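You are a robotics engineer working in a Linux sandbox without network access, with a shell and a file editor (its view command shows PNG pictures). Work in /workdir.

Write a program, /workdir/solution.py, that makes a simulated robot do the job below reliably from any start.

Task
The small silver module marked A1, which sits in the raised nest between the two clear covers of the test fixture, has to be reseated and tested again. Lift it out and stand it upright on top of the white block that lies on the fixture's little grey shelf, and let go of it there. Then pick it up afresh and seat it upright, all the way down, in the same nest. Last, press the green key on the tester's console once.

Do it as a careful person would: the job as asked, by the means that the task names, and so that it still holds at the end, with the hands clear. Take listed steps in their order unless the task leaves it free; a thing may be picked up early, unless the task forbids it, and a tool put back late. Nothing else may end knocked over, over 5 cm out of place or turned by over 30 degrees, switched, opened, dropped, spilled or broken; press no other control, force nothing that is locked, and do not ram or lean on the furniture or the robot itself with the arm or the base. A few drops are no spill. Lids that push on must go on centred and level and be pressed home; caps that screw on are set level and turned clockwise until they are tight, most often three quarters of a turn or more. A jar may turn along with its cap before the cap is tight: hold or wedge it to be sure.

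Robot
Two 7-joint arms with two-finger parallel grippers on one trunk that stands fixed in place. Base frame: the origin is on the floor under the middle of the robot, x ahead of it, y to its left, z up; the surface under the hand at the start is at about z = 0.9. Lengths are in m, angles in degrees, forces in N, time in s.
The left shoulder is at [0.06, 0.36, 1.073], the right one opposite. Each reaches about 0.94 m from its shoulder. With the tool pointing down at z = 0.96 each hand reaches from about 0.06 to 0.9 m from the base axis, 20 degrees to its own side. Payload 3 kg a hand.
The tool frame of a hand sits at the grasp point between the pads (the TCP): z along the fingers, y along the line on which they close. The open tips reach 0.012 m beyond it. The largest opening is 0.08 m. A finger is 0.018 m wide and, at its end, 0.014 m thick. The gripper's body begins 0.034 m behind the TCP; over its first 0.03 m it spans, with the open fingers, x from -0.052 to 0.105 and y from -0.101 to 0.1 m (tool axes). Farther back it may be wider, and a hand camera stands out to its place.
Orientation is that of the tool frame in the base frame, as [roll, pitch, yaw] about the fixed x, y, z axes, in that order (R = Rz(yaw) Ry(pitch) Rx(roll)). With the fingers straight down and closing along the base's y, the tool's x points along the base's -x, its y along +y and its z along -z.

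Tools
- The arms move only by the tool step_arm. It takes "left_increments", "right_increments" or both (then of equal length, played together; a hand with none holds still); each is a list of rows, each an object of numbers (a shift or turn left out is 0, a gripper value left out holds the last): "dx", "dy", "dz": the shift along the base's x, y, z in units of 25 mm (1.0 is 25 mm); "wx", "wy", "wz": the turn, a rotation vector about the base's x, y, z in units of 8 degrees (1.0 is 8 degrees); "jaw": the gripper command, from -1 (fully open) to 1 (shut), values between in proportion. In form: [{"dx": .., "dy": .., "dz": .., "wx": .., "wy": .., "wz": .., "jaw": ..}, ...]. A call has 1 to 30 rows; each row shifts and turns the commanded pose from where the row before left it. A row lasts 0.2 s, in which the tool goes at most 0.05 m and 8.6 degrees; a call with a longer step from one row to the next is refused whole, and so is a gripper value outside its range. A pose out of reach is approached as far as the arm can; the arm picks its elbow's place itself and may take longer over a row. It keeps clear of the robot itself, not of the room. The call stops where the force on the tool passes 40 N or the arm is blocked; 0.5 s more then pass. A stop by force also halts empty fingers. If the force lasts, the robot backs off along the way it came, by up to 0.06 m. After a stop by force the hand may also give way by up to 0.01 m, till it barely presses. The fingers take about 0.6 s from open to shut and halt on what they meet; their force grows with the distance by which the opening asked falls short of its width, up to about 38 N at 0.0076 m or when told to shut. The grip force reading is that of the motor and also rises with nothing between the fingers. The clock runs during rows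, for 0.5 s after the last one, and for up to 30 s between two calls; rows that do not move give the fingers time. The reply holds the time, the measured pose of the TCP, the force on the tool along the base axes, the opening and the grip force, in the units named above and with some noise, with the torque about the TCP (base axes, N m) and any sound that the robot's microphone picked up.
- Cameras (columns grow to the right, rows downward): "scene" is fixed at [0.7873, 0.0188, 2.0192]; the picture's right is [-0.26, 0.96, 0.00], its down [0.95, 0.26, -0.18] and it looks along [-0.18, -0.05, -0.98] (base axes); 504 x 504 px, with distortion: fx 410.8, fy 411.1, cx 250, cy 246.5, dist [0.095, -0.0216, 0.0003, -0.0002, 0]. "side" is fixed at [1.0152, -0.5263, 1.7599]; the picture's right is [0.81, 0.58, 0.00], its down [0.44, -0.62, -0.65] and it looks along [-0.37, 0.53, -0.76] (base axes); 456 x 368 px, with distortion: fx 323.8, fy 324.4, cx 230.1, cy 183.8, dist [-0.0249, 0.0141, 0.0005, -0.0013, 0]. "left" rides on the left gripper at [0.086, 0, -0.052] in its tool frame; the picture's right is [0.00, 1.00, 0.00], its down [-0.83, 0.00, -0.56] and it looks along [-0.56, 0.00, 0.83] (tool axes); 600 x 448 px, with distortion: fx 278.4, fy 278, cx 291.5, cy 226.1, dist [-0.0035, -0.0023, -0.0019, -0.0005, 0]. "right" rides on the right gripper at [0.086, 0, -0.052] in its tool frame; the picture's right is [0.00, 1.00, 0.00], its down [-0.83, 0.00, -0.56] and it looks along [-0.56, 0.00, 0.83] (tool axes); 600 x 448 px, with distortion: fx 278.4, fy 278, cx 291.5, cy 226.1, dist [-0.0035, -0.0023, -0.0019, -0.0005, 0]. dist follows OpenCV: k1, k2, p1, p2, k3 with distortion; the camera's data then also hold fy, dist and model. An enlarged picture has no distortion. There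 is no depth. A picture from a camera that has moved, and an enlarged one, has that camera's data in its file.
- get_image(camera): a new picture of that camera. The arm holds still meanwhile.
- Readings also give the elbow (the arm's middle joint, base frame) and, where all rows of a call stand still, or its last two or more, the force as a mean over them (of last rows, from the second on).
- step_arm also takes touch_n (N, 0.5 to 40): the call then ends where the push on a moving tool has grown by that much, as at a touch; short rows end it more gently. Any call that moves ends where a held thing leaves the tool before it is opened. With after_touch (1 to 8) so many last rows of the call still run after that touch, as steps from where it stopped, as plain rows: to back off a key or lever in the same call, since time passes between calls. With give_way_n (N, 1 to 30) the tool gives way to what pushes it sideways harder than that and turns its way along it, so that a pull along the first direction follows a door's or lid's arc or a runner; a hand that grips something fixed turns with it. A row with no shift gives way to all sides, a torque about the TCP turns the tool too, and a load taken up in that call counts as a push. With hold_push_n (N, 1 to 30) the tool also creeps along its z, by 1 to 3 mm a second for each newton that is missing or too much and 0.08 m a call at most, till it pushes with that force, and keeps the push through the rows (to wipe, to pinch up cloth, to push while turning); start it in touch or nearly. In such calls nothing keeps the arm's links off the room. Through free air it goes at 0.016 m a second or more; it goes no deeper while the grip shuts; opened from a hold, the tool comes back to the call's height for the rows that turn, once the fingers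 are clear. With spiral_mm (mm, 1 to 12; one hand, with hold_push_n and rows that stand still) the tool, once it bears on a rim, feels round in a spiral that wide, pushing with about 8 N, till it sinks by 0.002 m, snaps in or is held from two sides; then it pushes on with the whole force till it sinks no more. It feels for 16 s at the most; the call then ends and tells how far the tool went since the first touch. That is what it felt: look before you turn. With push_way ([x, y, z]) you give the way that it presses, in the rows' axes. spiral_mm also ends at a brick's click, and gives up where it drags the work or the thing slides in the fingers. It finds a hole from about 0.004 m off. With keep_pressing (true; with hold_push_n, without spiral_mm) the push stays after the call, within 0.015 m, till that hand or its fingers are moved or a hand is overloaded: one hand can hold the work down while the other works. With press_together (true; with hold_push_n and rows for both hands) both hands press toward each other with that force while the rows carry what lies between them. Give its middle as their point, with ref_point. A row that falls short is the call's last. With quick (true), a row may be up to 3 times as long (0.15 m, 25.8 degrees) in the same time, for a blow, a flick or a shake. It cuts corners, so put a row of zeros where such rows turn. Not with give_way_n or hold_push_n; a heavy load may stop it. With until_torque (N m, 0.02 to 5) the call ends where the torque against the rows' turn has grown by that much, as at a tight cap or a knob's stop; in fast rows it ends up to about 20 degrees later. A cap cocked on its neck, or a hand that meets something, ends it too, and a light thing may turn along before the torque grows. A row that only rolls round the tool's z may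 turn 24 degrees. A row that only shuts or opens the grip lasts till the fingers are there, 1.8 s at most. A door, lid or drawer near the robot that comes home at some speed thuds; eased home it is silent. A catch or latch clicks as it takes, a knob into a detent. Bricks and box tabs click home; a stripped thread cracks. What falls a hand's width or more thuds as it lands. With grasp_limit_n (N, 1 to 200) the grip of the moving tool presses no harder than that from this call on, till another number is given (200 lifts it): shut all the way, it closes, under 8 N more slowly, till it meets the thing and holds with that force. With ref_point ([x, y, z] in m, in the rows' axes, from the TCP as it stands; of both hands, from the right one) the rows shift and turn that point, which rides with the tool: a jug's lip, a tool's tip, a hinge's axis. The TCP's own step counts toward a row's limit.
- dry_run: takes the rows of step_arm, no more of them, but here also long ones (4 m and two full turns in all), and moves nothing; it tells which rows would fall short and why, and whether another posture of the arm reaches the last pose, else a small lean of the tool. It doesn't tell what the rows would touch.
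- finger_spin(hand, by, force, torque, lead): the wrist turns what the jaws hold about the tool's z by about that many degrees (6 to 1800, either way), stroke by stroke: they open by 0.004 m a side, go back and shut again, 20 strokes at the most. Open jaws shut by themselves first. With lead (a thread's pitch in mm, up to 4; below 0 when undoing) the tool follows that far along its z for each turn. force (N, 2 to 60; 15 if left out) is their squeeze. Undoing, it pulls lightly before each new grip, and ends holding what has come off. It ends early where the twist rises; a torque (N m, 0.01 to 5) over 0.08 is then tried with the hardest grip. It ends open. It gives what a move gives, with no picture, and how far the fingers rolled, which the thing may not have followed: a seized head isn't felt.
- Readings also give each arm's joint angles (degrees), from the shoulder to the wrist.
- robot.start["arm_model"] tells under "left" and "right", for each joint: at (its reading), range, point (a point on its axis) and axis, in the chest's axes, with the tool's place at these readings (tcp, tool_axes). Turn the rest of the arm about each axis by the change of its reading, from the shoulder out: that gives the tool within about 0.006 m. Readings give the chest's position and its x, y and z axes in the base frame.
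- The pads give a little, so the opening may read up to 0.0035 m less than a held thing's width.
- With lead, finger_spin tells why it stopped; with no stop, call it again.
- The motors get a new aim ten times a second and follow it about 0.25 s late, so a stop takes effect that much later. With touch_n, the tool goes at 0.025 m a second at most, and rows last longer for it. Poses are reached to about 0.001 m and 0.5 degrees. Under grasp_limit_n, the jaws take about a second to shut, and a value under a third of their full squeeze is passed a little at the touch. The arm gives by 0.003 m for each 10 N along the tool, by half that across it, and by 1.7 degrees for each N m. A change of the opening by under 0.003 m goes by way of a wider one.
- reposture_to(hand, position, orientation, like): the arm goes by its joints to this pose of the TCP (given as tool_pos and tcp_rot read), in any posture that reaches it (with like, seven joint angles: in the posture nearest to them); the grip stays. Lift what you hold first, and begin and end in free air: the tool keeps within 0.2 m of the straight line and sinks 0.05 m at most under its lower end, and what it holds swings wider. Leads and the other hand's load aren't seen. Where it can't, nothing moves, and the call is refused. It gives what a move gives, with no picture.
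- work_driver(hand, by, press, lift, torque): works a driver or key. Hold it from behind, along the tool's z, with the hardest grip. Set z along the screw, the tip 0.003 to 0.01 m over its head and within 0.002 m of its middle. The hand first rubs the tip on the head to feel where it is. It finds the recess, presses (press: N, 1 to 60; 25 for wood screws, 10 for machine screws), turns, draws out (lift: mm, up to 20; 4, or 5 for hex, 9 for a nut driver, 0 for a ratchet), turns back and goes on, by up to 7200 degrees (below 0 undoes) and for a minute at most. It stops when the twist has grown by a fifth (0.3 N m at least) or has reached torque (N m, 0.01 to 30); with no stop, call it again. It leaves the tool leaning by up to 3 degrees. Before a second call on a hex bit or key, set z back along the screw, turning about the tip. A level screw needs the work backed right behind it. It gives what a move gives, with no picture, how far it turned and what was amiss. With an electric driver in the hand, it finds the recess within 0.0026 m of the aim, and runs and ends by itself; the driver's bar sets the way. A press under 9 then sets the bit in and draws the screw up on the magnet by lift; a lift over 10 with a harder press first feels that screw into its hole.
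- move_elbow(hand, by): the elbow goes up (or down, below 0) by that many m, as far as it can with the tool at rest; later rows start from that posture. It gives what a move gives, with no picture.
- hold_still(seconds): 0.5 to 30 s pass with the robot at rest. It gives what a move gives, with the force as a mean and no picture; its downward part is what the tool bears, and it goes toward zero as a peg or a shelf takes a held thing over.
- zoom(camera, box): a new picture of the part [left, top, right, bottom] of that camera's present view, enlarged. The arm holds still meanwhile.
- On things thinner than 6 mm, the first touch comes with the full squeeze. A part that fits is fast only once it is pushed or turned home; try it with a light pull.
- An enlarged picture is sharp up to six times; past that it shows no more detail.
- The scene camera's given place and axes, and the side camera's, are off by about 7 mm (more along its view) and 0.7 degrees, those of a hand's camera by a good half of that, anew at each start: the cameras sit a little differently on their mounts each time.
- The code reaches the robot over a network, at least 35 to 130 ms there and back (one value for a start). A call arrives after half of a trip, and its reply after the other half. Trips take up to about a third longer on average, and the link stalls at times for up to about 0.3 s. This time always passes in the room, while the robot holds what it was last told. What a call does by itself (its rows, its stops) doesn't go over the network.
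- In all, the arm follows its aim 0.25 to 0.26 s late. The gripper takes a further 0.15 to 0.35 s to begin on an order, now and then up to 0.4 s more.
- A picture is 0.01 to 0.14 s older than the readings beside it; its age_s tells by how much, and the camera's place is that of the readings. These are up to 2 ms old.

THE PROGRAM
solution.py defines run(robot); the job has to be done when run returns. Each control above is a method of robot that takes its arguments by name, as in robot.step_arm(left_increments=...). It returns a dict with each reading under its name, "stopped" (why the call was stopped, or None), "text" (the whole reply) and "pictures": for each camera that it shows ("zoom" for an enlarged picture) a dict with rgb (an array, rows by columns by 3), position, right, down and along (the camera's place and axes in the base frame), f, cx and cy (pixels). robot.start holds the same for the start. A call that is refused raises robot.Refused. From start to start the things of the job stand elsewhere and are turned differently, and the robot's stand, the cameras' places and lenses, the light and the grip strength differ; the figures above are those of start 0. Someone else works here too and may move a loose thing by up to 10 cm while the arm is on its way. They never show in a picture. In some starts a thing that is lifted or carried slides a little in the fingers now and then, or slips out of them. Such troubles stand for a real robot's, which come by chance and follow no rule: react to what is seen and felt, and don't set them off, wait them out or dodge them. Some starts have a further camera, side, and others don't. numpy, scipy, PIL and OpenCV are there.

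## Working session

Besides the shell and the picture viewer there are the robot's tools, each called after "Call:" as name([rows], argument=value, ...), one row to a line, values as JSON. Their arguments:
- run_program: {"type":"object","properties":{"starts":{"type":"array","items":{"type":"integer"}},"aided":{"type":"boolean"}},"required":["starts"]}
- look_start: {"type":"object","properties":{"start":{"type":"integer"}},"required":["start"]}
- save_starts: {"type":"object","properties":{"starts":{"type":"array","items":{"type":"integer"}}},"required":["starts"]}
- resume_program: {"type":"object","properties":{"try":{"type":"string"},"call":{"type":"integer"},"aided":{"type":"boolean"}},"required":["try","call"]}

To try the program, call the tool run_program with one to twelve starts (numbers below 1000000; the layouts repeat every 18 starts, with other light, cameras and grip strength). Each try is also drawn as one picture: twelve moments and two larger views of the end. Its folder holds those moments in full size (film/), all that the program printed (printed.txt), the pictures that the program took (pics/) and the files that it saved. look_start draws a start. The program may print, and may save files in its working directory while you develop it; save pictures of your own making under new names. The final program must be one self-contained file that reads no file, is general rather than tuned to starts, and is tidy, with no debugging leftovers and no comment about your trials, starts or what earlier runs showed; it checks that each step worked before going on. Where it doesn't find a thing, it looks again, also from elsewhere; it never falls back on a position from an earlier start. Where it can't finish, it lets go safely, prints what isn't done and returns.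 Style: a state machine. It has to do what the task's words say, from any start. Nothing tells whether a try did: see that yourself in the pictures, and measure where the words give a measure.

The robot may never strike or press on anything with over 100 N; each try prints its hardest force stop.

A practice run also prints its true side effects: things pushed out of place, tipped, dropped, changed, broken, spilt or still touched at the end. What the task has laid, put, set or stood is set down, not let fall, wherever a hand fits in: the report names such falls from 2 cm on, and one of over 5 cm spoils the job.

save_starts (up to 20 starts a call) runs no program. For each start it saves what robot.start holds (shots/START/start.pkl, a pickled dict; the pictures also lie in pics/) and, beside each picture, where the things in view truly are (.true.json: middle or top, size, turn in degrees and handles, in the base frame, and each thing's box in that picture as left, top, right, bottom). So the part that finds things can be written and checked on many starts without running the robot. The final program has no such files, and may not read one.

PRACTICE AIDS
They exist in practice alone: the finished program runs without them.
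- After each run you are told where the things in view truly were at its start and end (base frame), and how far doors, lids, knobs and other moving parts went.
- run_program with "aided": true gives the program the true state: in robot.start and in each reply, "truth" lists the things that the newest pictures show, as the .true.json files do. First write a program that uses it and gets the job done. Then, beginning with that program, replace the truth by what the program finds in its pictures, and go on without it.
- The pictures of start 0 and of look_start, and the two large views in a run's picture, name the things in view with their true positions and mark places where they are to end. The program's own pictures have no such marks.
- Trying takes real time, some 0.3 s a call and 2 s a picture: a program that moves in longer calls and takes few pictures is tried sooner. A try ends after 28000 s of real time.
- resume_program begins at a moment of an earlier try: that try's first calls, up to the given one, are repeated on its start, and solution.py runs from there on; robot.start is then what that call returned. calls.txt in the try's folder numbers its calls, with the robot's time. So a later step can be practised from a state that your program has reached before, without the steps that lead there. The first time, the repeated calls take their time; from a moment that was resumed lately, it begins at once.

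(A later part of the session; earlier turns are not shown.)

Call:
run_program(starts=[17,7,2,3,4,8])

```text
start 17: the program ran to its end; ended at 337 s after 182 calls; force stops 0; side effects: none; picture: runs/018_start17/film.png
truly, at the start (base frame, m): small silver module middle [0.848, -0.279, 0.96], turned 90.0 degrees; white setting block middle [0.645, -0.151, 0.964], turned 92.0 degrees; green test key middle [0.792, 0.365, 0.963], slid to -0.0 (shut 0.0, open 0.004); small silver module middle [0.655, 0.323, 0.918], turned 89.0 degrees; small silver module middle [0.655, 0.268, 0.918], turned 87.0 degrees; small silver module middle [0.655, 0.378, 0.918], turned 91.0 degrees; small silver module middle [0.655, 0.433, 0.918], turned 93.0 degrees; small silver module middle [0.715, 0.323, 0.918], turned 90.0 degrees; small silver module middle [0.715, 0.268, 0.918], turned 88.0 degrees; black module tray middle [0.685, 0.35, 0.906], turned 90.0 degrees; blue program key middle [0.792, 0.313, 0.963], slid to -0.0 (shut 0.0, open 0.004); yellow insulation key middle [0.792, 0.261, 0.963], slid to -0.0 (shut 0.0, open 0.004); small silver module middle [0.715, 0.378, 0.918], turned 92.0 degrees; white reset key middle [0.792, 0.209, 0.963], slid to -0.0 (shut 0.0, open 0.004); red emergency stop middle [0.797, 0.144, 0.986], slid to 0.0 (shut 0.0, open 0.008); test voltage dial middle [0.858, 0.286, 0.965], turned to 45.0 degrees (shut 0.0, open 90.0)
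truly, at the end (base frame, m): small silver module middle [0.847, -0.279, 0.96], turned 90.0 degrees; white setting block middle [0.645, -0.151, 0.964], turned 92.0 degrees; green test key middle [0.792, 0.365, 0.963], slid to -0.0 (shut 0.0, open 0.004); small silver module middle [0.655, 0.378, 0.918], turned 91.0 degrees; small silver module middle [0.655, 0.323, 0.918], turned 89.0 degrees; small silver module middle [0.655, 0.433, 0.918], turned 93.0 degrees; small silver module middle [0.655, 0.268, 0.918], turned 87.0 degrees; black module tray middle [0.685, 0.35, 0.906], turned 90.0 degrees; small silver module middle [0.715, 0.378, 0.918], turned 92.0 degrees; small silver module middle [0.715, 0.323, 0.918], turned 90.0 degrees; blue program key middle [0.792, 0.313, 0.963], slid to -0.0 (shut 0.0, open 0.004); small silver module middle [0.715, 0.268, 0.918], turned 88.0 degrees; yellow insulation key middle [0.792, 0.261, 0.963], slid to -0.0 (shut 0.0, open 0.004); green circuit board middle [0.656, 0.531, 0.91], turned 93.0 degrees; white reset key middle [0.792, 0.209, 0.963], slid to -0.0 (shut 0.0, open 0.004); main switch middle [0.858, 0.358, 0.965], turned to 90.0 degrees (shut 0.0, open 90.0)
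truly, parts that move: green test key slides from 0 (shut) to 4 (open) mm: -0 at the start, -0 to 4 on the way, -0 at the end; blue program key slides from 0 (shut) to 4 (open) mm: -0 at the start, -0 to -0 on the way, -0 at the end; yellow insulation key slides from 0 (shut) to 4 (open) mm: -0 at the start, -0 to -0 on the way, -0 at the end; white reset key slides from 0 (shut) to 4 (open) mm: -0 at the start, -0 to -0 on the way, -0 at the end; red emergency stop slides from 0 (shut) to 8 (open) mm: 0 at the start, 0 to 0 on the way, 0 at the end; test voltage dial turns from 0 (shut) to 90 (open) degrees: 45 at the start, 45 to 45 on the way, 45 at the end; main switch turns from 0 (shut) to 90 (open) degrees: 90 at the start, 90 to 90 on the way, 90 at the end; insulation test cover turns from 0 (shut) to 100 (open) degrees: -0 at the start, -0 to -0 on the way, -0 at the end
The module slipped out of the fingers.
The module slipped out of the fingers.
The module slipped out of the fingers.
The module slipped out of the fingers.
The module is reseated and the green key pressed.

start 7: the program ran to its end; ended at 228 s after 133 calls; force stops 0; side effects: none; picture: runs/018_start7/film.png
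truly, at the start (base frame, m): small silver module middle [0.848, -0.329, 0.96], turned 90.0 degrees; white setting block middle [0.65, -0.193, 0.964], turned 77.0 degrees; green test key middle [0.792, 0.315, 0.963], slid to -0.0 (shut 0.0, open 0.004); small silver module middle [0.605, 0.353, 0.918], turned 93.0 degrees; small silver module middle [0.605, 0.298, 0.918], turned 91.0 degrees; small silver module middle [0.605, 0.243, 0.918], turned 89.0 degrees; small silver module middle [0.665, 0.298, 0.918], turned 92.0 degrees; small silver module middle [0.665, 0.243, 0.918], turned 90.0 degrees; black module tray middle [0.635, 0.271, 0.906], turned 90.0 degrees; small silver module middle [0.605, 0.188, 0.918], turned 87.0 degrees; blue program key middle [0.792, 0.263, 0.963], slid to -0.0 (shut 0.0, open 0.004); green circuit board middle [0.606, 0.452, 0.91], turned 93.0 degrees; small silver module middle [0.665, 0.188, 0.918], turned 88.0 degrees; yellow insulation key middle [0.792, 0.211, 0.963], slid to -0.0 (shut 0.0, open 0.004); right clamp lever middle [0.765, -0.08, 0.957], turned to -0.0 degrees (shut 0.0, open 59.0); green circuit board middle [0.606, 0.526, 0.91], turned 94.0 degrees
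truly, at the end (base frame, m): small silver module middle [0.847, -0.329, 0.96], turned 90.0 degrees; white setting block middle [0.65, -0.193, 0.964], turned 77.0 degrees; green test key middle [0.792, 0.315, 0.963], slid to -0.0 (shut 0.0, open 0.004); small silver module middle [0.605, 0.353, 0.918], turned 93.0 degrees; small silver module middle [0.605, 0.298, 0.918], turned 91.0 degrees; small silver module middle [0.605, 0.243, 0.918], turned 89.0 degrees; small silver module middle [0.665, 0.298, 0.918], turned 92.0 degrees; green circuit board middle [0.606, 0.452, 0.91], turned 93.0 degrees; black module tray middle [0.635, 0.271, 0.906], turned 90.0 degrees; small silver module middle [0.665, 0.243, 0.918], turned 90.0 degrees; small silver module middle [0.605, 0.188, 0.918], turned 87.0 degrees; blue program key middle [0.792, 0.263, 0.963], slid to -0.0 (shut 0.0, open 0.004); green circuit board middle [0.606, 0.526, 0.91], turned 94.0 degrees; right clamp lever middle [0.765, -0.08, 0.957], turned to -0.0 degrees (shut 0.0, open 59.0); small silver module middle [0.665, 0.188, 0.918], turned 88.0 degrees; blue board tray middle [0.635, 0.526, 0.904], turned 90.0 degrees
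truly, parts that move: green test key slides from 0 (shut) to 4 (open) mm: -0 at the start, -0 to 4 on the way, -0 at the end; blue program key slides from 0 (shut) to 4 (open) mm: -0 at the start, -0 to -0 on the way, -0 at the end; yellow insulation key slides from 0 (shut) to 4 (open) mm: -0 at the start, -0 to -0 on the way, -0 at the end; right clamp lever turns from 0 (shut) to 59 (open) degrees: -0 at the start, -0 to -0 on the way, -0 at the end; insulation test cover turns from 0 (shut) to 100 (open) degrees: -0 at the start, -0 to -0 on the way, -0 at the end; programming cover turns from 0 (shut) to 100 (open) degrees: -0 at the start, -0 to -0 on the way, -0 at the end; test probe slides from 0 (shut) to 12 (open) mm: -0 at the start, -0 to -0 on the way, -0 at the end; right clamp bar turns from -3 (shut) to 90 (open) degrees: -1 at the start, -1 to -1 on the way, -1 at the end
The module slipped out of the fingers.
The module slipped out of the fingers.
The module is reseated and the green key pressed.

start 2: the program ran to its end; ended at 416 s after 213 calls; force stops 0; side effects: module tipped; picture: runs/018_start2/film.png
truly, at the start (base frame, m): small silver module middle [0.848, -0.329, 0.96], turned 90.0 degrees; white setting block middle [0.649, -0.18, 0.964], turned 90.0 degrees; green test key middle [0.792, 0.315, 0.963], slid to -0.0 (shut 0.0, open 0.004); small silver module middle [0.605, 0.304, 0.918], turned 89.0 degrees; small silver module middle [0.605, 0.249, 0.918], turned 87.0 degrees; small silver module middle [0.605, 0.359, 0.918], turned 91.0 degrees; small silver module middle [0.665, 0.305, 0.918], turned 90.0 degrees; small silver module middle [0.665, 0.249, 0.918], turned 88.0 degrees; black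 module tray middle [0.635, 0.332, 0.906], turned 90.0 degrees; small silver module middle [0.665, 0.36, 0.918], turned 92.0 degrees; small silver module middle [0.605, 0.415, 0.918], turned 93.0 degrees; blue program key middle [0.792, 0.263, 0.963], slid to -0.0 (shut 0.0, open 0.004); yellow insulation key middle [0.792, 0.211, 0.963], slid to -0.0 (shut 0.0, open 0.004); white reset key middle [0.792, 0.159, 0.963], slid to -0.0 (shut 0.0, open 0.004); green circuit board middle [0.606, 0.513, 0.91], turned 93.0 degrees; red emergency stop middle [0.797, 0.094, 0.986], slid to 0.0 (shut 0.0, open 0.008)
truly, at the end (base frame, m): small silver module middle [0.552, -0.204, 0.92], turned 89.0 degrees; white setting block middle [0.649, -0.18, 0.964], turned 90.0 degrees; green test key middle [0.792, 0.315, 0.963], slid to -0.0 (shut 0.0, open 0.004); small silver module middle [0.605, 0.359, 0.918], turned 91.0 degrees; small silver module middle [0.605, 0.415, 0.918], turned 93.0 degrees; small silver module middle [0.605, 0.304, 0.918], turned 89.0 degrees; small silver module middle [0.665, 0.36, 0.918], turned 92.0 degrees; small silver module middle [0.605, 0.249, 0.918], turned 87.0 degrees; small silver module middle [0.665, 0.305, 0.918], turned 90.0 degrees; black module tray middle [0.635, 0.332, 0.906], turned 90.0 degrees; small silver module middle [0.665, 0.249, 0.918], turned 88.0 degrees; green circuit board middle [0.606, 0.513, 0.91], turned 93.0 degrees; blue program key middle [0.792, 0.263, 0.963], slid to -0.0 (shut 0.0, open 0.004); yellow insulation key middle [0.792, 0.211, 0.963], slid to -0.0 (shut 0.0, open 0.004); green circuit board middle [0.606, 0.587, 0.91], turned 94.0 degrees; main switch middle [0.858, 0.308, 0.965], turned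 to 90.0 degrees (shut 0.0, open 90.0)
truly, parts that move: green test key slides from 0 (shut) to 4 (open) mm: -0 at the start, -0 to -0 on the way, -0 at the end; blue program key slides from 0 (shut) to 4 (open) mm: -0 at the start, -0 to -0 on the way, -0 at the end; yellow insulation key slides from 0 (shut) to 4 (open) mm: -0 at the start, -0 to -0 on the way, -0 at the end; white reset key slides from 0 (shut) to 4 (open) mm: -0 at the start, -0 to -0 on the way, -0 at the end; red emergency stop slides from 0 (shut) to 8 (open) mm: 0 at the start, 0 to 0 on the way, 0 at the end; main switch turns from 0 (shut) to 90 (open) degrees: 90 at the start, 90 to 90 on the way, 90 at the end; insulation test cover turns from 0 (shut) to 100 (open) degrees: -0 at the start, -0 to -0 on the way, -0 at the end; programming cover turns from 0 (shut) to 100 (open) degrees: -0 at the start, -0 to -0 on the way, -0 at the end
The module slipped out of the fingers.
The module slipped out of the fingers.
The module slipped out of the fingers.
The module slipped out of the fingers.
CARRY was cut short: there is no free way
The white block is not to be seen.
Not done: seating the module, pressing the green key.

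start 3: the program ran to its end; ended at 400 s after 336 calls; force stops 0; side effects: module tipped; module was dropped, not set down; picture: runs/018_start3/film.png
truly, at the start (base frame, m): small silver module middle [0.848, -0.329, 0.96], turned 90.0 degrees; white setting block middle [0.649, -0.18, 0.964], turned 90.0 degrees; green test key middle [0.792, 0.315, 0.963], slid to -0.0 (shut 0.0, open 0.004); small silver module middle [0.648, 0.272, 0.918], turned 89.0 degrees; small silver module middle [0.648, 0.327, 0.918], turned 91.0 degrees; right clamp lever middle [0.765, -0.08, 0.957], turned to -0.0 degrees (shut 0.0, open 59.0); small silver module middle [0.648, 0.217, 0.918], turned 87.0 degrees; insulation test cover middle [0.835, -0.227, 0.932], turned to -0.0 degrees (shut 0.0, open 100.0); small silver module middle [0.648, 0.382, 0.918], turned 93.0 degrees; green earth wire middle [0.882, -0.366, 0.958]; black module tray middle [0.678, 0.3, 0.906], turned 90.0 degrees; right clamp bar middle [0.765, -0.104, 0.917], turned to -1.0 degrees (shut -3.0, open 90.0); small silver module middle [0.708, 0.272, 0.918], turned 90.0 degrees; small silver module middle [0.708, 0.327, 0.918], turned 92.0 degrees; programming cover middle [0.837, -0.432, 0.933], turned to -0.0 degrees (shut 0.0, open 100.0); small silver module middle [0.708, 0.217, 0.918], turned 88.0 degrees
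truly, at the end (base frame, m): small silver module middle [0.596, 0.073, 0.915], turned -71.0 degrees; white setting block middle [0.649, -0.18, 0.964], turned 90.0 degrees; green test key middle [0.792, 0.315, 0.963], slid to -0.0 (shut 0.0, open 0.004); small silver module middle [0.648, 0.382, 0.918], turned 93.0 degrees; small silver module middle [0.648, 0.327, 0.918], turned 91.0 degrees; small silver module middle [0.648, 0.272, 0.918], turned 89.0 degrees; small silver module middle [0.708, 0.327, 0.918], turned 92.0 degrees; black module tray middle [0.678, 0.3, 0.906], turned 90.0 degrees; small silver module middle [0.648, 0.217, 0.918], turned 87.0 degrees; green circuit board middle [0.649, 0.481, 0.91], turned 93.0 degrees; small silver module middle [0.708, 0.272, 0.918], turned 90.0 degrees; blue program key middle [0.792, 0.263, 0.963], slid to -0.0 (shut 0.0, open 0.004); small silver module middle [0.708, 0.217, 0.918], turned 88.0 degrees; yellow insulation key middle [0.792, 0.211, 0.963], slid to -0.0 (shut 0.0, open 0.004); right clamp lever middle [0.765, -0.08, 0.957], turned to -0.0 degrees (shut 0.0, open 59.0); insulation test cover middle [0.835, -0.227, 0.932], turned to -0.0 degrees (shut 0.0, open 100.0)
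truly, parts that move: green test key slides from 0 (shut) to 4 (open) mm: -0 at the start, -0 to -0 on the way, -0 at the end; right clamp lever turns from 0 (shut) to 59 (open) degrees: -0 at the start, -0 to -0 on the way, -0 at the end; insulation test cover turns from 0 (shut) to 100 (open) degrees: -0 at the start, -0 to -0 on the way, -0 at the end; right clamp bar turns from -3 (shut) to 90 (open) degrees: -1 at the start, -1 to -1 on the way, -1 at the end; programming cover turns from 0 (shut) to 100 (open) degrees: -0 at the start, -0 to -0 on the way, -0 at the end; blue program key slides from 0 (shut) to 4 (open) mm: -0 at the start, -0 to -0 on the way, -0 at the end; yellow insulation key slides from 0 (shut) to 4 (open) mm: -0 at the start, -0 to -0 on the way, -0 at the end; test probe slides from 0 (shut) to 12 (open) mm: -0 at the start, -0 to -0 on the way, -0 at the end
The module slipped out of the fingers.
The module slipped out of the fingers.
The fingers did not get the module.
The module slipped out of the fingers.
The module slipped out of the fingers.
The module is not to be found.
Not done: standing the module on the block, seating the module, pressing the green key.

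start 4: the program ran to its end; ended at 469 s after 262 calls; force stops 0; side effects: none; picture: runs/018_start4/film.png
truly, at the start (base frame, m): small silver module middle [0.848, -0.329, 0.96], turned 90.0 degrees; white setting block middle [0.649, -0.179, 0.964], turned 90.0 degrees; green test key middle [0.792, 0.315, 0.963], slid to -0.0 (shut 0.0, open 0.004); small silver module middle [0.605, 0.243, 0.918], turned 87.0 degrees; small silver module middle [0.605, 0.298, 0.918], turned 89.0 degrees; right clamp lever middle [0.765, -0.08, 0.957], turned to -0.0 degrees (shut 0.0, open 59.0); small silver module middle [0.665, 0.243, 0.918], turned 88.0 degrees; small silver module middle [0.605, 0.353, 0.918], turned 91.0 degrees; small silver module middle [0.665, 0.298, 0.918], turned 90.0 degrees; black module tray middle [0.635, 0.325, 0.906], turned 90.0 degrees; yellow insulation key middle [0.792, 0.211, 0.963], slid to -0.0 (shut 0.0, open 0.004); small silver module middle [0.665, 0.353, 0.918], turned 92.0 degrees; right clamp bar middle [0.765, -0.104, 0.917], turned to -1.0 degrees (shut -3.0, open 90.0); red emergency stop middle [0.797, 0.094, 0.986], slid to 0.0 (shut 0.0, open 0.008); white reset key middle [0.792, 0.159, 0.963], slid to -0.0 (shut 0.0, open 0.004); insulation test cover middle [0.835, -0.226, 0.932], turned to -0.0 degrees (shut 0.0, open 100.0)
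truly, at the end (base frame, m): small silver module middle [0.847, -0.329, 0.96], turned 90.0 degrees; white setting block middle [0.649, -0.179, 0.964], turned 90.0 degrees; green test key middle [0.792, 0.315, 0.963], slid to -0.0 (shut 0.0, open 0.004); small silver module middle [0.605, 0.353, 0.918], turned 91.0 degrees; small silver module middle [0.605, 0.408, 0.918], turned 93.0 degrees; small silver module middle [0.605, 0.298, 0.918], turned 89.0 degrees; small silver module middle [0.665, 0.353, 0.918], turned 92.0 degrees; small silver module middle [0.605, 0.243, 0.918], turned 87.0 degrees; small silver module middle [0.665, 0.298, 0.918], turned 90.0 degrees; black module tray middle [0.635, 0.325, 0.906], turned 90.0 degrees; small silver module middle [0.665, 0.243, 0.918], turned 88.0 degrees; green circuit board middle [0.606, 0.506, 0.91], turned 93.0 degrees; right clamp lever middle [0.765, -0.08, 0.957], turned to -0.0 degrees (shut 0.0, open 59.0); blue program key middle [0.792, 0.263, 0.963], slid to -0.0 (shut 0.0, open 0.004); yellow insulation key middle [0.792, 0.211, 0.963], slid to -0.0 (shut 0.0, open 0.004); right clamp bar middle [0.765, -0.104, 0.917], turned to -1.0 degrees (shut -3.0, open 90.0)
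truly, parts that move: green test key slides from 0 (shut) to 4 (open) mm: -0 at the start, -0 to 4 on the way, -0 at the end; right clamp lever turns from 0 (shut) to 59 (open) degrees: -0 at the start, -0 to -0 on the way, -0 at the end; yellow insulation key slides from 0 (shut) to 4 (open) mm: -0 at the start, -0 to -0 on the way, -0 at the end; right clamp bar turns from -3 (shut) to 90 (open) degrees: -1 at the start, -1 to -1 on the way, -1 at the end; red emergency stop slides from 0 (shut) to 8 (open) mm: 0 at the start, 0 to 0 on the way, 0 at the end; white reset key slides from 0 (shut) to 4 (open) mm: -0 at the start, -0 to -0 on the way, -0 at the end; insulation test cover turns from 0 (shut) to 100 (open) degrees: -0 at the start, -0 to -0 on the way, -0 at the end; blue program key slides from 0 (shut) to 4 (open) mm: -0 at the start, -0 to -0 on the way, -0 at the end
The module slipped out of the fingers.
The module slipped out of the fingers.
The module slipped out of the fingers.
The module slipped out of the fingers.
The white block has been moved.
The white block has been moved.
The module is reseated and the green key pressed.

start 8: the program ran to its end; ended at 761 s after 476 calls; force stops 0; side effects: none; picture: runs/018_start8/film.png
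truly, at the start (base frame, m): small silver module middle [0.848, -0.329, 0.96], turned 90.0 degrees; white setting block middle [0.649, -0.18, 0.964], turned 90.0 degrees; green test key middle [0.792, 0.315, 0.963], slid to -0.0 (shut 0.0, open 0.004); right clamp lever middle [0.765, -0.08, 0.957], turned to -0.0 degrees (shut 0.0, open 59.0); small silver module middle [0.654, 0.272, 0.918], turned 89.0 degrees; small silver module middle [0.654, 0.217, 0.918], turned 87.0 degrees; blue program key middle [0.792, 0.263, 0.963], slid to -0.0 (shut 0.0, open 0.004); small silver module middle [0.654, 0.327, 0.918], turned 91.0 degrees; yellow insulation key middle [0.792, 0.211, 0.963], slid to -0.0 (shut 0.0, open 0.004); right clamp bar middle [0.765, -0.104, 0.917], turned to -1.0 degrees (shut -3.0, open 90.0); small silver module middle [0.714, 0.272, 0.918], turned 90.0 degrees; white reset key middle [0.792, 0.159, 0.963], slid to -0.0 (shut 0.0, open 0.004); small silver module middle [0.714, 0.217, 0.918], turned 88.0 degrees; small silver module middle [0.654, 0.382, 0.918], turned 93.0 degrees; small silver module middle [0.714, 0.327, 0.918], turned 92.0 degrees; black module tray middle [0.684, 0.3, 0.906], turned 90.0 degrees
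truly, at the end (base frame, m): small silver module middle [0.847, -0.329, 0.96], turned 90.0 degrees; white setting block middle [0.649, -0.182, 0.964], turned 90.0 degrees; green test key middle [0.792, 0.315, 0.963], slid to -0.0 (shut 0.0, open 0.004); small silver module middle [0.654, 0.382, 0.918], turned 93.0 degrees; small silver module middle [0.654, 0.327, 0.918], turned 91.0 degrees; small silver module middle [0.654, 0.272, 0.918], turned 89.0 degrees; small silver module middle [0.714, 0.327, 0.918], turned 92.0 degrees; black module tray middle [0.684, 0.3, 0.906], turned 90.0 degrees; small silver module middle [0.654, 0.217, 0.918], turned 87.0 degrees; green circuit board middle [0.655, 0.481, 0.91], turned 93.0 degrees; small silver module middle [0.714, 0.272, 0.918], turned 90.0 degrees; blue program key middle [0.792, 0.263, 0.963], slid to -0.0 (shut 0.0, open 0.004); small silver module middle [0.714, 0.217, 0.918], turned 88.0 degrees; yellow insulation key middle [0.792, 0.211, 0.963], slid to -0.0 (shut 0.0, open 0.004); right clamp lever middle [0.765, -0.08, 0.957], turned to -0.0 degrees (shut 0.0, open 59.0); green circuit board middle [0.655, 0.555, 0.91], turned 94.0 degrees
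truly, parts that move: green test key slides from 0 (shut) to 4 (open) mm: -0 at the start, -0 to 4 on the way, -0 at the end; right clamp lever turns from 0 (shut) to 59 (open) degrees: -0 at the start, -0 to -0 on the way, -0 at the end; blue program key slides from 0 (shut) to 4 (open) mm: -0 at the start, -0 to -0 on the way, -0 at the end; yellow insulation key slides from 0 (shut) to 4 (open) mm: -0 at the start, -0 to -0 on the way, -0 at the end; right clamp bar turns from -3 (shut) to 90 (open) degrees: -1 at the start, -1 to -1 on the way, -1 at the end; white reset key slides from 0 (shut) to 4 (open) mm: -0 at the start, -0 to -0 on the way, -0 at the end; programming cover turns from 0 (shut) to 100 (open) degrees: -0 at the start, -0 to -0 on the way, -0 at the end; insulation test cover turns from 0 (shut) to 100 (open) degrees: -0 at the start, -0 to -0 on the way, -0 at the end
The module slipped out of the fingers.
The module slipped out of the fingers.
The module slipped out of the fingers.
The module slipped out of the fingers.
The fingers cannot get round the module where it lies.
The fingers cannot get round the module where it lies.
The module is reseated and the green key pressed.
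```

```bash
cd /workdir && cat dev/sumlog.sh; grep -n "^<\|PRINT" runs/018_start2/log.txt | cut -c1-210 | tail -28; echo; tail -32 runs/018_start2/log.txt | grep -v picture | cut -c1-150
```

```text
#!/bin/bash
# compact view of logs: states and prints only
for d in "$@"; do echo "== $d"; grep -E "^<|PRINT" /workdir/runs/$d/log.txt | grep -vE "^< (find_fixture|find_nest|let_go|carry|find_key|press_key|withdraw)" | cut -c1-${W:-150}; done
138:< search FIND_BLOCK 27s [ 706.5 -343.1  902.7][ -0.3   0.7 -99.2]
143:< find_block PLAN 7s [ 649.7 -179.2  972.6][ 0.   0.  90.5]
145:< plan PICK 3s cost 3.80 pick [ 1.  2. -9.] open 0.06 esc [0. 0. 0.] put [-2. -0. 90.] target [ 649.4 -179.2  973.1][0.  0.  0.2]
158:< pick CARRY 15s 
161:< carry STAND 4s 
168:< stand LET_GO 7s [ 649.7 -179.2  972.6][ 0.   0.  90.5] held [-1.4  0.1 17.6][-177.7    0.9  -90.4] at [ 648.9 -178.6  973.7][ 0.1 -0.1  0.6]
172:< let_go INSPECT 2s 
176:< inspect PLAN 3s [ 649.1 -178.6  974.3][0.  0.  0.6]
178:< plan PICK 2s cost 0.16 pick [  0. -17. 181.] open 0.045 esc [0. 0. 0.] put [  0. -17. 180.] target [ 847.9 -329.2  947.6][0.  0.  0.2]
190:< pick CARRY 12s 
192:PRINT forced drop in carry 5 row 10 of 16
194:PRINT The module slipped out of the fingers.
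209:< search FIND_BLOCK 12s [ 685.1 -340.5  929.8][-179.8   -0.6 -131.4]
214:< find_block PLAN 7s [ 649.3 -179.2  972.4][ 0.   0.  90.6]
216:< plan PICK 2s cost 7.31 pick [ 35. -31. 229.] open 0.045 esc [0. 0. 0.] put [43.  0. 90.] target [ 649.4 -192.4  991.9][-89.8 -90.    0. ]
228:< pick CARRY 10s 
231:< carry STAND 6s 
239:< stand LET_GO 10s [ 649.3 -179.2  972.4][ 0.   0.  90.6] held [ 3.8  0.2 -3.8][ -2.4  47.4 178.6] at [ 650.  -193.   993.7][-67.2 -89.9 -22.7]
243:< let_go INSPECT 2s 
247:< inspect PLAN 1s [ 649.  -195.9  994. ][165.3 -88.2 103.6]
249:< plan PICK 2s cost 4.77 pick [-49.   1. -91.] open 0.045 esc [0. 0. 0.] put [-0. 43.  0.] target [ 649.  -179.2  972.9][0.  0.  0.2]
260:< pick CARRY 12s 
262:PRINT CARRY was cut short: there is no free way
290:PRINT The white block is not to be seen.
291:< find_block GIVE_UP 92s [ 649.3 -179.2  972.4][ 0.   0.  90.6]
296:< give_up WITHDRAW 14s 
300:< withdraw END 2s 
301:PRINT Not done: seating the module, pressing the green key.

   search [ 649.4 -179.5  973.5][-0.2  0.3 90.5] 0.68
   step right 9  [ 609.4 -242.5 1074.6] [  0. -17.  90.] F [0.3, -0.1, 0.3] op 0.0311  
   search [ 648.1 -180.7  975.3][-0.6 -0.4 89.8] 0.71
   step right 15  [ 575.3 -205.1 1062.9] [ -0. -17.   0.] F [0.0, -0.3, 0.1] op 0.0311  
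   search [ 651.3 -178.5  972.8][-0.4  0.8 91.5] 0.58
   step right 28  [ 644.7 -201.8 1085.9] [ -0. -17. 180.] F [0.6, -0.8, -0.2] op 0.0311  
   search [ 651.5 -221.8  924. ][-0.5 -0.2 90.1] 0.75
   step right 9  [ 635.6 -230.1 1083.3] [  0. -17. 135.] F [0.4, 0.4, -0.2] op 0.0311  
   search [ 595.4 -165.1  923.9][ -0.3   0.3 142.8] 0.71
   step right 9  [ 610.1 -241.7 1073.3] [ -0. -17.  90.] F [0.0, 0.0, 0.3] op 0.0311  
   search [ 659.4 -214.3  919.1][0.5 0.6 0.8] 0.65
   step right 15  [ 573.9 -203.2 1062.7] [  0. -17.   0.] F [-0.1, 0.0, -0.6] op 0.0311  
   search [ 613.  -202.5  922.4][-0.4  0.2 90.3] 0.62
PRINT The white block is not to be seen.
< find_block GIVE_UP 92s [ 649.3 -179.2  972.4][ 0.   0.  90.6]
> give_up t 389.2
   step right 76 {'touch_n': 4} [ 573.9 -203.4  941.2] [  0. -17.   0.] F [0.5, -0.6, 0.4] op 0.0311 stopped in row 4 (right hand): the force on the t
   step right 5  [ 573.9 -203.4  941.2] [  0. -17.   0.] F [-0.1, 0.6, 0.2] op 0.0495  
   step right 6  [ 560.1 -203.4  990.3] [  0. -17.   0.] F [0.7, -0.3, -0.9] op 0.0495  
< give_up WITHDRAW 14s 
> withdraw t 411.3
   step right 11  [ 467.4 -129.6 1324.5] [ 0. -0.  0.] F [1.0, -0.2, -0.7] op 0.0495  
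   step left 4  [ 550.2  360.7 1249.4] [-0. -0.  0.] F [0.5, -0.3, -0.8] op 0.0799  
< withdraw END 2s 
PRINT Not done: seating the module, pressing the green key.
```

```bash
cd /workdir && grep -n "^<\|PRINT" runs/018_start3/log.txt | cut -c1-210 | tail -30
```

```text
95:PRINT forced drop in carry 2 row 2 of 16
97:PRINT The module slipped out of the fingers.
112:< search FIND_BLOCK 23s [ 724.1 -252.5  922.8][120.   89.9 -10. ]
117:< find_block PLAN 13s [ 648.6 -179.4  972. ][ 0.   0.  90.1]
119:< plan PICK 4s cost 8.40 pick [  1.   1. 160.] open 0.056999999999999995 esc [0. 0. 0.] put [ -0.   2. 180.] target [ 648.6 -166.2  992.2][90. 90.  0.]
132:PRINT The fingers did not get the module.
134:< pick SEARCH 14s 
149:< search FIND_BLOCK 18s [ 710.3 -178.8  927.3][179.9  61.8  33.1]
154:< find_block PLAN 10s [ 648.5 -179.6  972.4][ 0.   0.  90.1]
156:< plan PICK 3s cost 8.92 pick [ 10.   6. 193.] open 0.055 esc [0. 0. 0.] put [-32.  -0. -90.] target [ 648.5 -166.3  992.6][90. 90.  0.]
167:< pick CARRY 12s 
170:< carry STAND 9s 
179:< stand LET_GO 10s [ 648.5 -179.6  972.4][ 0.   0.  90.1] held [13.6  0.   4.2][  0. -58.   0.] at [ 648.8 -166.8  996.1][-180.    89.8   90.1]
183:< let_go INSPECT 2s 
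187:< inspect PLAN 2s [ 648.5 -176.6  997.5][-179.    63.3  113.1]
189:< plan PICK 1s cost 5.50 pick [ 51.  21. 112.] open 0.045 esc [0. 0. 0.] put [  0. -62. 180.] target [ 648.2 -179.6  972.9][0. 0. 0.]
202:< pick CARRY 16s 
204:PRINT forced drop in carry 4 row 0 of 19
206:PRINT The module slipped out of the fingers.
221:< search FIND_BLOCK 17s [ 646.  -151.9  998.1][180.   61.7 135.6]
226:< find_block PLAN 9s [ 648.3 -179.3  971.9][ 0.  0. 90.]
228:< plan PICK 2s cost 5.55 pick [ 39.  40. -44.] open 0.045 esc [0. 0. 0.] put [  0. -62.   0.] target [ 647.9 -179.3  972.4][0. 0. 0.]
239:< pick CARRY 14s 
241:PRINT forced drop in carry 5 row 10 of 19
243:PRINT The module slipped out of the fingers.
388:PRINT The module is not to be found.
389:< search GIVE_UP 142s None
391:< give_up WITHDRAW 0s 
395:< withdraw END 3s 
396:PRINT Not done: standing the module on the block, seating the module, pressing the green key.
```

```bash
cd /workdir && sed -n 240,272p runs/018_start2/log.txt | cut -c1-190; echo; sed -n 226,262p runs/018_start3/log.txt | cut -c1-190; W=200 dev/sumlog.sh 018_start8 018_start4 | cut -c1-170
```

```text
> let_go t 298.4
   step right 5  [ 650.  -187.6  993.4] [43.  2. 91.] F [-0.2, 0.4, 0.5] op 0.043  
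   step right 6  [ 651.7 -228.4 1037.1] [43.  2. 91.] F [-0.1, 0.2, 0.0] op 0.043  
< let_go INSPECT 2s 
> inspect t 302.1
   picture 43
   module [ 649.  -195.9  994. ][165.3 -88.2 103.6] 0.75
< inspect PLAN 1s [ 649.  -195.9  994. ][165.3 -88.2 103.6]
> plan t 302.1
< plan PICK 2s cost 4.77 pick [-49.   1. -91.] open 0.045 esc [0. 0. 0.] put [-0. 43.  0.] target [ 649.  -179.2  972.9][0.  0.  0.2]
> pick t 302.1
   step right 32  [ 648.6 -138.1 1027.9] [-49.   0. -91.] F [-0.2, 0.1, 0.6] op 0.043  
   step right 5  [ 648.6 -138.1 1027.8] [-49.   0. -91.] F [-0.7, -0.3, 0.3] op 0.0448  
   picture 44
   module [ 649.2 -194.7  993.5][-164.3  -89.7   75. ] 0.9
   step right 4  [ 650.  -153.6 1014.9] [-49.   0. -91.] F [-0.4, 0.2, -0.5] op 0.0448  
   step right 3  [ 649.2 -153.  1014.5] [-48.   1. -91.] F [0.1, -0.5, -0.7] op 0.0448  
   step right 16 {'touch_n': 6} [ 649.1 -174.5  995.8] [-48.   1. -91.] F [0.0, 0.5, 0.3] op 0.0448  
   step right 5  [ 649.1 -174.4  995.8] [-48.   1. -91.] F [-0.2, 0.4, 0.3] op 0.0311  
   step right 5  [ 649.  -174.7 1015.6] [-48.   1. -91.] F [0.3, -0.2, -1.0] op 0.0311  
< pick CARRY 12s 
> carry t 324.7
PRINT CARRY was cut short: there is no free way
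   step right 5  [ 649.1 -174.7 1044.8] [-48.   1. -91.] F [0.4, 0.8, -0.6] op 0.0311  
   step right 10  [ 648.8 -174.6 1049.2] [  0. -17. -91.] F [-0.5, 0.2, -0.3] op 0.0311  
> find_block t 329.0
   step right 41  [ 645.3 -202.4 1083.7] [ -0. -17. 180.] F [-0.3, 0.3, -1.0] op 0.0311  
   picture 45
   search [ 649.8 -179.1  972.9][ 0.2  0.5 90.6] 0.76
   step right 9  [ 636.3 -229.9 1082.6] [ -0. -17. 135.] F [-1.2, -0.2, 0.0] op 0.0311  
   picture 46
   search [ 649.4 -179.5  973.5][-0.2  0.3 90.5] 0.68
   step right 9  [ 609.4 -242.5 1074.6] [  0. -17.  90.] F [0.3, -0.1, 0.3] op 0.0311  

< find_block PLAN 9s [ 648.3 -179.3  971.9][ 0.  0. 90.]
> plan t 273.6
< plan PICK 2s cost 5.55 pick [ 39.  40. -44.] open 0.045 esc [0. 0. 0.] put [  0. -62.   0.] target [ 647.9 -179.3  972.4][0. 0. 0.]
> pick t 273.6
   step right 36  [ 691.4 -196.9 1028. ] [ 39.  40. -44.] F [0.7, -0.3, 0.2] op 0.0797  
   step right 5  [ 691.3 -196.9 1028. ] [ 39.  40. -44.] F [0.4, -0.4, -0.4] op 0.0447  
   picture 48
   module [ 646.6 -151.8  998. ][-179.2   61.4  136.7] 0.89
   step right 5  [ 679.7 -183.2 1015.4] [ 39.  40. -44.] F [-0.1, -1.4, 0.8] op 0.0447  
   step right 3  [ 679.3 -183.8 1015.7] [ 39.  40. -45.] F [-0.3, -0.3, 0.2] op 0.0447  
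   step right 15 {'touch_n': 6} [ 660.7 -166.3 1000.3] [ 40.  40. -45.] F [0.5, 0.1, -0.2] op 0.0447  
   step right 5  [ 660.5 -166.1 1000.2] [ 40.  40. -45.] F [-0.5, -0.1, -0.3] op 0.0251  
   step right 5  [ 660.2 -165.5 1019.2] [ 40.  40. -45.] F [-0.9, 0.1, -0.3] op 0.0251  
< pick CARRY 14s 
> carry t 299.6
PRINT forced drop in carry 5 row 10 of 19
   step right 24  [ 637.8 -179.6 1027.5] [ -0. -62.   0.] F [-0.5, 0.8, -0.2] op 0.0003  
PRINT The module slipped out of the fingers.
> search t 305.0
   step right 5  [ 638.3 -179.3 1057.8] [ -0. -62.   0.] F [0.1, 0.0, -0.6] op 0.0003  
   step right 9  [ 637.6 -179.5 1059.4] [  0. -17.  -0.] F [0.1, 0.4, -0.2] op 0.0003  
   step right 5  [ 637.6 -179.5 1059.4] [  0. -17.  -0.] F [-0.5, -0.1, -0.7] op 0.08  
   step right 28  [ 637.2 -195.1 1120.9] [  0. -17. 180.] F [-0.3, 0.4, -0.3] op 0.08  
   picture 49
   picture 50
   picture 51
   picture 52
   step right 15  [ 569.7 -264.5 1105.1] [  0. -17.  90.] F [0.4, 1.0, 0.0] op 0.08  
   picture 53
   picture 54
   picture 55
   picture 56
   step right 15  [ 501.4 -196.1 1084.1] [  0. -17.   0.] F [-0.5, -0.6, -0.1] op 0.08  
   picture 57
   picture 58
   picture 59
   picture 60
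== 018_start8
< find_block PLAN 13s [ 649.  -179.1  972.9][ 0.   0.  89.6]
< plan PICK 3s cost 3.16 pick [ -0. -17. 179.] open 0.045 esc [0. 0. 0.] put [ -0. -17. 179.] target [ 648.7 -179.1  973.4][ 0.   0.  -0.9]
< pick CARRY 16s 
< stand LET_GO 7s [ 649.  -179.1  972.9][ 0.   0.  89.6] held [-2.   0.2 24. ][179.8 -21.8   0.4] at [ 646.7 -177.7  974.1][ 0.  -0.  -0.9]
< inspect PLAN 2s [ 647.3 -178.1  974.6][ 0.  0. -1.]
< plan PICK 2s cost 0.16 pick [ -0. -17. 179.] open 0.045 esc [0. 0. 0.] put [ -0. -17. 179.] target [ 847.9 -329.6  947.4][ 0.   0.  -0.9]
< pick CARRY 11s 
PRINT forced drop in carry 2 row 12 of 16
PRINT The module slipped out of the fingers.
< search FIND_BLOCK 27s [ 802.9 -330.1  964.5][158.  -89.4 -95.7]
< find_block PLAN 9s [ 649.2 -179.4  972.7][ 0.   0.  89.4]
< plan PICK 3s cost 5.76 pick [  55.  -29. -118.] open 0.045 esc [0. 0. 0.] put [  0.  28. 179.] target [ 648.9 -179.4  973.2][ 0.   0.  -0.9]
< pick CARRY 16s 
PRINT forced drop in carry 3 row 0 of 46
PRINT The module slipped out of the fingers.
< search FIND_BLOCK 33s [ 810.7 -341.   964.8][ 177.1  -89.2 -121.2]
< find_block PLAN 12s [ 649.3 -179.3  972.5][ 0.   0.  89.4]
< plan PICK 4s cost 6.22 pick [ 27. -18.  36.] open 0.055 esc [0. 0. 0.] put [ 30.  50. -31.] target [ 649.  -179.1  973. ][  0.    0.  -30.9]
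< pick CARRY 14s 
PRINT forced drop in carry 4 row 4 of 16
PRINT The module slipped out of the fingers.
< search FIND_BLOCK 22s [ 726.8 -411.3  917.3][-89.   -7.3  70.8]
< find_block PLAN 9s [ 649.2 -179.5  972.6][ 0.   0.  89.4]
< plan PICK 3s cost 5.16 pick [-10. -45. 158.] open 0.06 esc [0. 0. 0.] put [43. -1. 89.] target [ 648.9 -179.5  973.1][ 0.   0.  -0.9]
< pick CARRY 11s 
PRINT forced drop in carry 5 row 11 of 16
PRINT The module slipped out of the fingers.
< search FIND_BLOCK 21s [ 725.7 -165.4  914.9][-76.    0.  169.2]
< find_block PLAN 10s [ 649.2 -178.3  972.5][ 0.   0.  90.1]
PRINT The fingers cannot get round the module where it lies.
< plan SLIDE 3s cost 5.16 pick [-10. -45. 158.] open 0.06 esc [0. 0. 0.] put [43. -1. 89.] target [ 648.9 -179.5  973.1][ 0.   0.  -0.9]
< slide SEARCH 10s 
< search FIND_BLOCK 151s [ 724.2 -202.4  930. ][1.799e+02 1.000e-01 1.722e+02]
< find_block PLAN 11s [ 649.3 -182.1  972.8][ 0.   0.  89.5]
PRINT The fingers cannot get round the module where it lies.
< plan SLIDE 3s cost 5.16 pick [-10. -45. 158.] open 0.06 esc [0. 0. 0.] put [43. -1. 89.] target [ 648.9 -179.5  973.1][ 0.   0.  -0.9]
< slide SEARCH 10s 
< search FIND_BLOCK 20s [ 724.8 -242.2  930.2][ 1.795e+02 -1.000e-01  1.728e+02]
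< find_block PLAN 9s [ 649.1 -182.   972.5][ 0.   0.  89.6]
< plan PICK 3s cost 8.40 pick [  0.  -2. 173.] open 0.045 esc [0. 0. 0.] put [ 0.  2. -1.] target [ 648.8 -182.   999.5][180.    0.   -0.9]
< pick CARRY 9s 
< stand LET_GO 7s [ 649.1 -182.   972.5][ 0.   0.  89.6] held [-5.4 -0.4 -6.6][   0.4    2.4 -179. ] at [ 648.6 -181.5 1001. ][-179.8   -0.    -0.8]
< inspect PLAN 2s [ 648.8 -181.4 1001. ][179.9  -0.2  -0.8]
< plan PICK 2s cost 7.12 pick [ 43.  -1. -91.] open 0.06 esc [0. 0. 0.] put [-47.   1. -91.] target [ 649.  -168.8  985. ][90.   0.  -0.9]
< pick SEARCH 3s 
< search FIND_BLOCK 23s [ 648.5 -181.6 1001.2][-179.6    0.2   -0.8]
< find_block PLAN 9s [ 649.5 -181.9  972.6][ 0.   0.  89.6]
< plan PICK 2s cost 7.12 pick [-47.   1. -91.] open 0.06 esc [0. 0. 0.] put [ 43.  -1. -91.] target [ 649.  -195.1  985.1][-90.    0.   -0.9]
< pick CARRY 14s 
< stand LET_GO 6s [ 649.5 -181.9  972.6][ 0.   0.  89.6] held [-5.6 -0.5  0.2][45.8  0.1 91.1] at [ 650.2 -195.7  989.4][-90.   -0.1  -0.5]
< inspect PLAN 1s [ 649.3 -196.5  990.4][-95.4  -6.8  -1. ]
< plan PICK 1s cost 5.09 pick [-53.  -4.  86.] open 0.06 esc [0. 0. 0.] put [43. -1. 89.] target [ 649.2 -181.9  973.1][ 0.   0.  -0.9]
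< pick CARRY 15s 
< stand LET_GO 7s [ 649.5 -181.9  972.6][ 0.   0.  89.6] held [ 6.9  0.7 14.1][136.8  -2.3 -92.1] at [ 649.2 -181.7  974. ][-0.1 -0.1 -0.8]
< inspect PLAN 2s [ 649.2 -182.5  974. ][ 0.   0.  -4.6]
< plan PICK 2s cost 0.16 pick [ -1. -17. 175.] open 0.045 esc [0. 0. 0.] put [ -0. -17. 179.] target [ 847.9 -329.6  947.4][ 0.   0.  -0.9]
< pick CARRY 11s 
< seat LET_GO 15s held [-1.5  0.2 24.5][179.6 -24.1   0.7] at [-0.8  0.3 -0.3][-0.1  0.3 -0.4]
< inspect FIND_KEY 2s [ 846.9 -329.8  948.2][ 0.   0.  -1.5]
PRINT The module is reseated and the green key pressed.
== 018_start4
< find_block PLAN 12s [ 648.6 -179.3  972.1][ 0.   0.  89.8]
< plan PICK 2s cost 3.16 pick [ -0. -17. 180.] open 0.045 esc [0. 0. 0.] put [ -0. -17. 180.] target [ 648.3 -179.3  972.6][ 0.   0.  -0.1]
< pick CARRY 15s 
PRINT forced drop in carry 1 row 0 of 16
PRINT The module slipped out of the fingers.
< search FIND_BLOCK 20s [ 848.4 -327.8  947.7][0.4 0.7 0. ]
< find_block PLAN 9s [ 648.5 -179.1  972. ][ 0.   0.  89.9]
< plan PICK 3s cost 3.15 pick [  0. -16. 180.] open 0.045 esc [0. 0. 0.] put [ -0. -17. 180.] target [ 648.2 -179.1  972.5][ 0.   0.  -0.1]
< pick CARRY 12s 
PRINT forced drop in carry 2 row 0 of 16
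PRINT The module slipped out of the fingers.
< search FIND_BLOCK 20s [ 848.2 -322.6  952.4][23.2  0.7 -2. ]
< find_block PLAN 7s [ 648.7 -178.9  972.2][ 0.   0.  90.1]
< plan PICK 3s cost 4.00 pick [ 23.  -2. 177.] open 0.045 esc [0. 0. 0.] put [ -0.  -2. 180.] target [ 648.3 -178.9  972.7][ 0.   0.  -0.1]
< pick CARRY 14s 
< stand LET_GO 8s [ 648.7 -178.9  972.2][ 0.   0.  90.1] held [ 3.2 -0.3 27. ][179.9  -2.2  -0.2] at [ 648.8 -178.4  974.1][ 0.1  0.1 -0.2]
< inspect PLAN 2s [ 648.8 -179.   973.9][ 0.   0.  -0.1]
< plan PICK 2s cost 0.16 pick [ -0. -17. 180.] open 0.045 esc [0. 0. 0.] put [ -0. -17. 180.] target [ 847.5 -328.6  947.3][ 0.   0.  -0.1]
< pick CARRY 13s 
PRINT forced drop in carry 4 row 4 of 16
PRINT The module slipped out of the fingers.
< search FIND_BLOCK 19s [ 673.3 -281.9  903.1][ 0.3  0.1 -0.5]
< find_block PLAN 12s [ 648.4 -179.3  972. ][ 0.   0.  89.9]
< plan PICK 4s cost 4.05 pick [-2.  0. 89.] open 0.06 esc [0. 0. 0.] put [-2.  0. 90.] target [ 648.1 -179.3  972.5][ 0.   0.  -0.1]
< pick CARRY 14s 
PRINT forced drop in carry 5 row 2 of 8
PRINT The module slipped out of the fingers.
< search FIND_BLOCK 17s [ 648.  -256.3  917.9][90.2 -6.7 21.2]
< find_block PLAN 8s [ 648.7 -179.1  972.6][ 0.   0.  90.1]
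< plan PICK 3s cost 6.71 pick [ 15.  -1. 112.] open 0.06 esc [-0.0106066 -0.0106066  0.       ] put [13. -0. 90.] target [ 648.4 -165.8  985.1][90.   0.  -0.1]
< pick CARRY 10s 
< stand LET_GO 7s [ 648.7 -179.1  972.6][ 0.   0.  90.1] held [-18.3   0.2  11.2][-103.    -0.4  -91.1] at [ 648.5 -165.7  989.6][90.1  0.2 -0.1]
< inspect PLAN 3s [ 646.9 -166.2  988.8][89.9 -6.7 -0.8]
< plan PICK 1s cost 4.93 pick [43. -6. 92.] open 0.06 esc [0. 0. 0.] put [-47.   0.  90.] target [ 648.4 -179.1  973.1][ 0.   0.  -0.1]
< pick CARRY 10s 
< stand CARRY 4s [ 648.7 -179.1  972.6][ 0.   0.  90.1] held [-6.8 -0.  14. ][-132.9   -0.5  -90.2] at [ 650.2 -178.7 1010.7][ 0.1  0.4 -0.3]
PRINT The white block has been moved.
< stand FIND_BLOCK 5s [ 648.7 -179.1  972.6][ 0.   0.  90.1] held [-7.9 -0.  13.7][-132.    -0.4  -89.5] at [ 647.5 -165.1 1021.1][90.7  0.3 -0.9]
< find_block CARRY 14s [ 648.4 -179.   972.2][ 0.   0.  89.9]
< stand CARRY 4s [ 648.4 -179.   972.2][ 0.   0.  89.9] held [-6.8 -0.2 13.9][-132.9   -0.4  -90.2] at [ 646.6 -180.2 1008.6][-0.9  0.6  0.7]
< stand LET_GO 7s [ 648.4 -179.   972.2][ 0.   0.  89.9] held [-8.3 -0.3 14.1][-132.2   -0.3  -89.9] at [ 649.5 -165.3  990. ][89.8  0.1  0.1]
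< inspect PLAN 2s [ 646.6 -165.1  989.1][91.  -6.5  0.1]
< plan PICK 1s cost 4.96 pick [44. -5. 93.] open 0.06 esc [0. 0. 0.] put [-47.   0.  90.] target [ 648.1 -179.   972.7][ 0.   0.  -0.1]
< pick CARRY 10s 
< stand CARRY 5s [ 648.4 -179.   972.2][ 0.   0.  89.9] held [-6.3  0.  15.2][-134.    -0.7  -90.4] at [ 648.8 -180.  1010.1][-0.9  0.5 -0.2]
PRINT The white block has been moved.
< stand FIND_BLOCK 4s [ 648.4 -179.   972.2][ 0.   0.  89.9] held [-6.8 -0.1 15.3][-134.6   -0.4  -90.1] at [ 648.  -165.  1020.7][89.2 -0.1 -0.4]
< find_block CARRY 13s [ 648.4 -179.1  972.3][ 0.   0.  89.9]
< stand LET_GO 7s [ 648.4 -179.1  972.3][ 0.   0.  89.9] held [-6.4  0.1 15.1][-134.    -0.5  -90.5] at [ 647.9 -178.3  974.2][ 0.5 -0.1 -0.2]
< inspect PLAN 2s [ 647.  -178.7  973.6][ 0.  0. -0.]
< plan PICK 2s cost 0.16 pick [ -0. -17. 180.] open 0.045 esc [0. 0. 0.] put [ -0. -17. 180.] target [ 847.5 -328.6  947.3][ 0.   0.  -0.1]
< pick CARRY 12s 
< seat LET_GO 15s held [ 0.4 -0.3 21.9][ 1.796e+02 -1.760e+01  1.000e-01] at [ 0.7 -0.4  0.1][-0.1 -0.2  0. ]
< inspect FIND_KEY 2s [ 848.3 -328.1  948.5][ 0.   0.  -0.1]
PRINT The module is reseated and the green key pressed.
```

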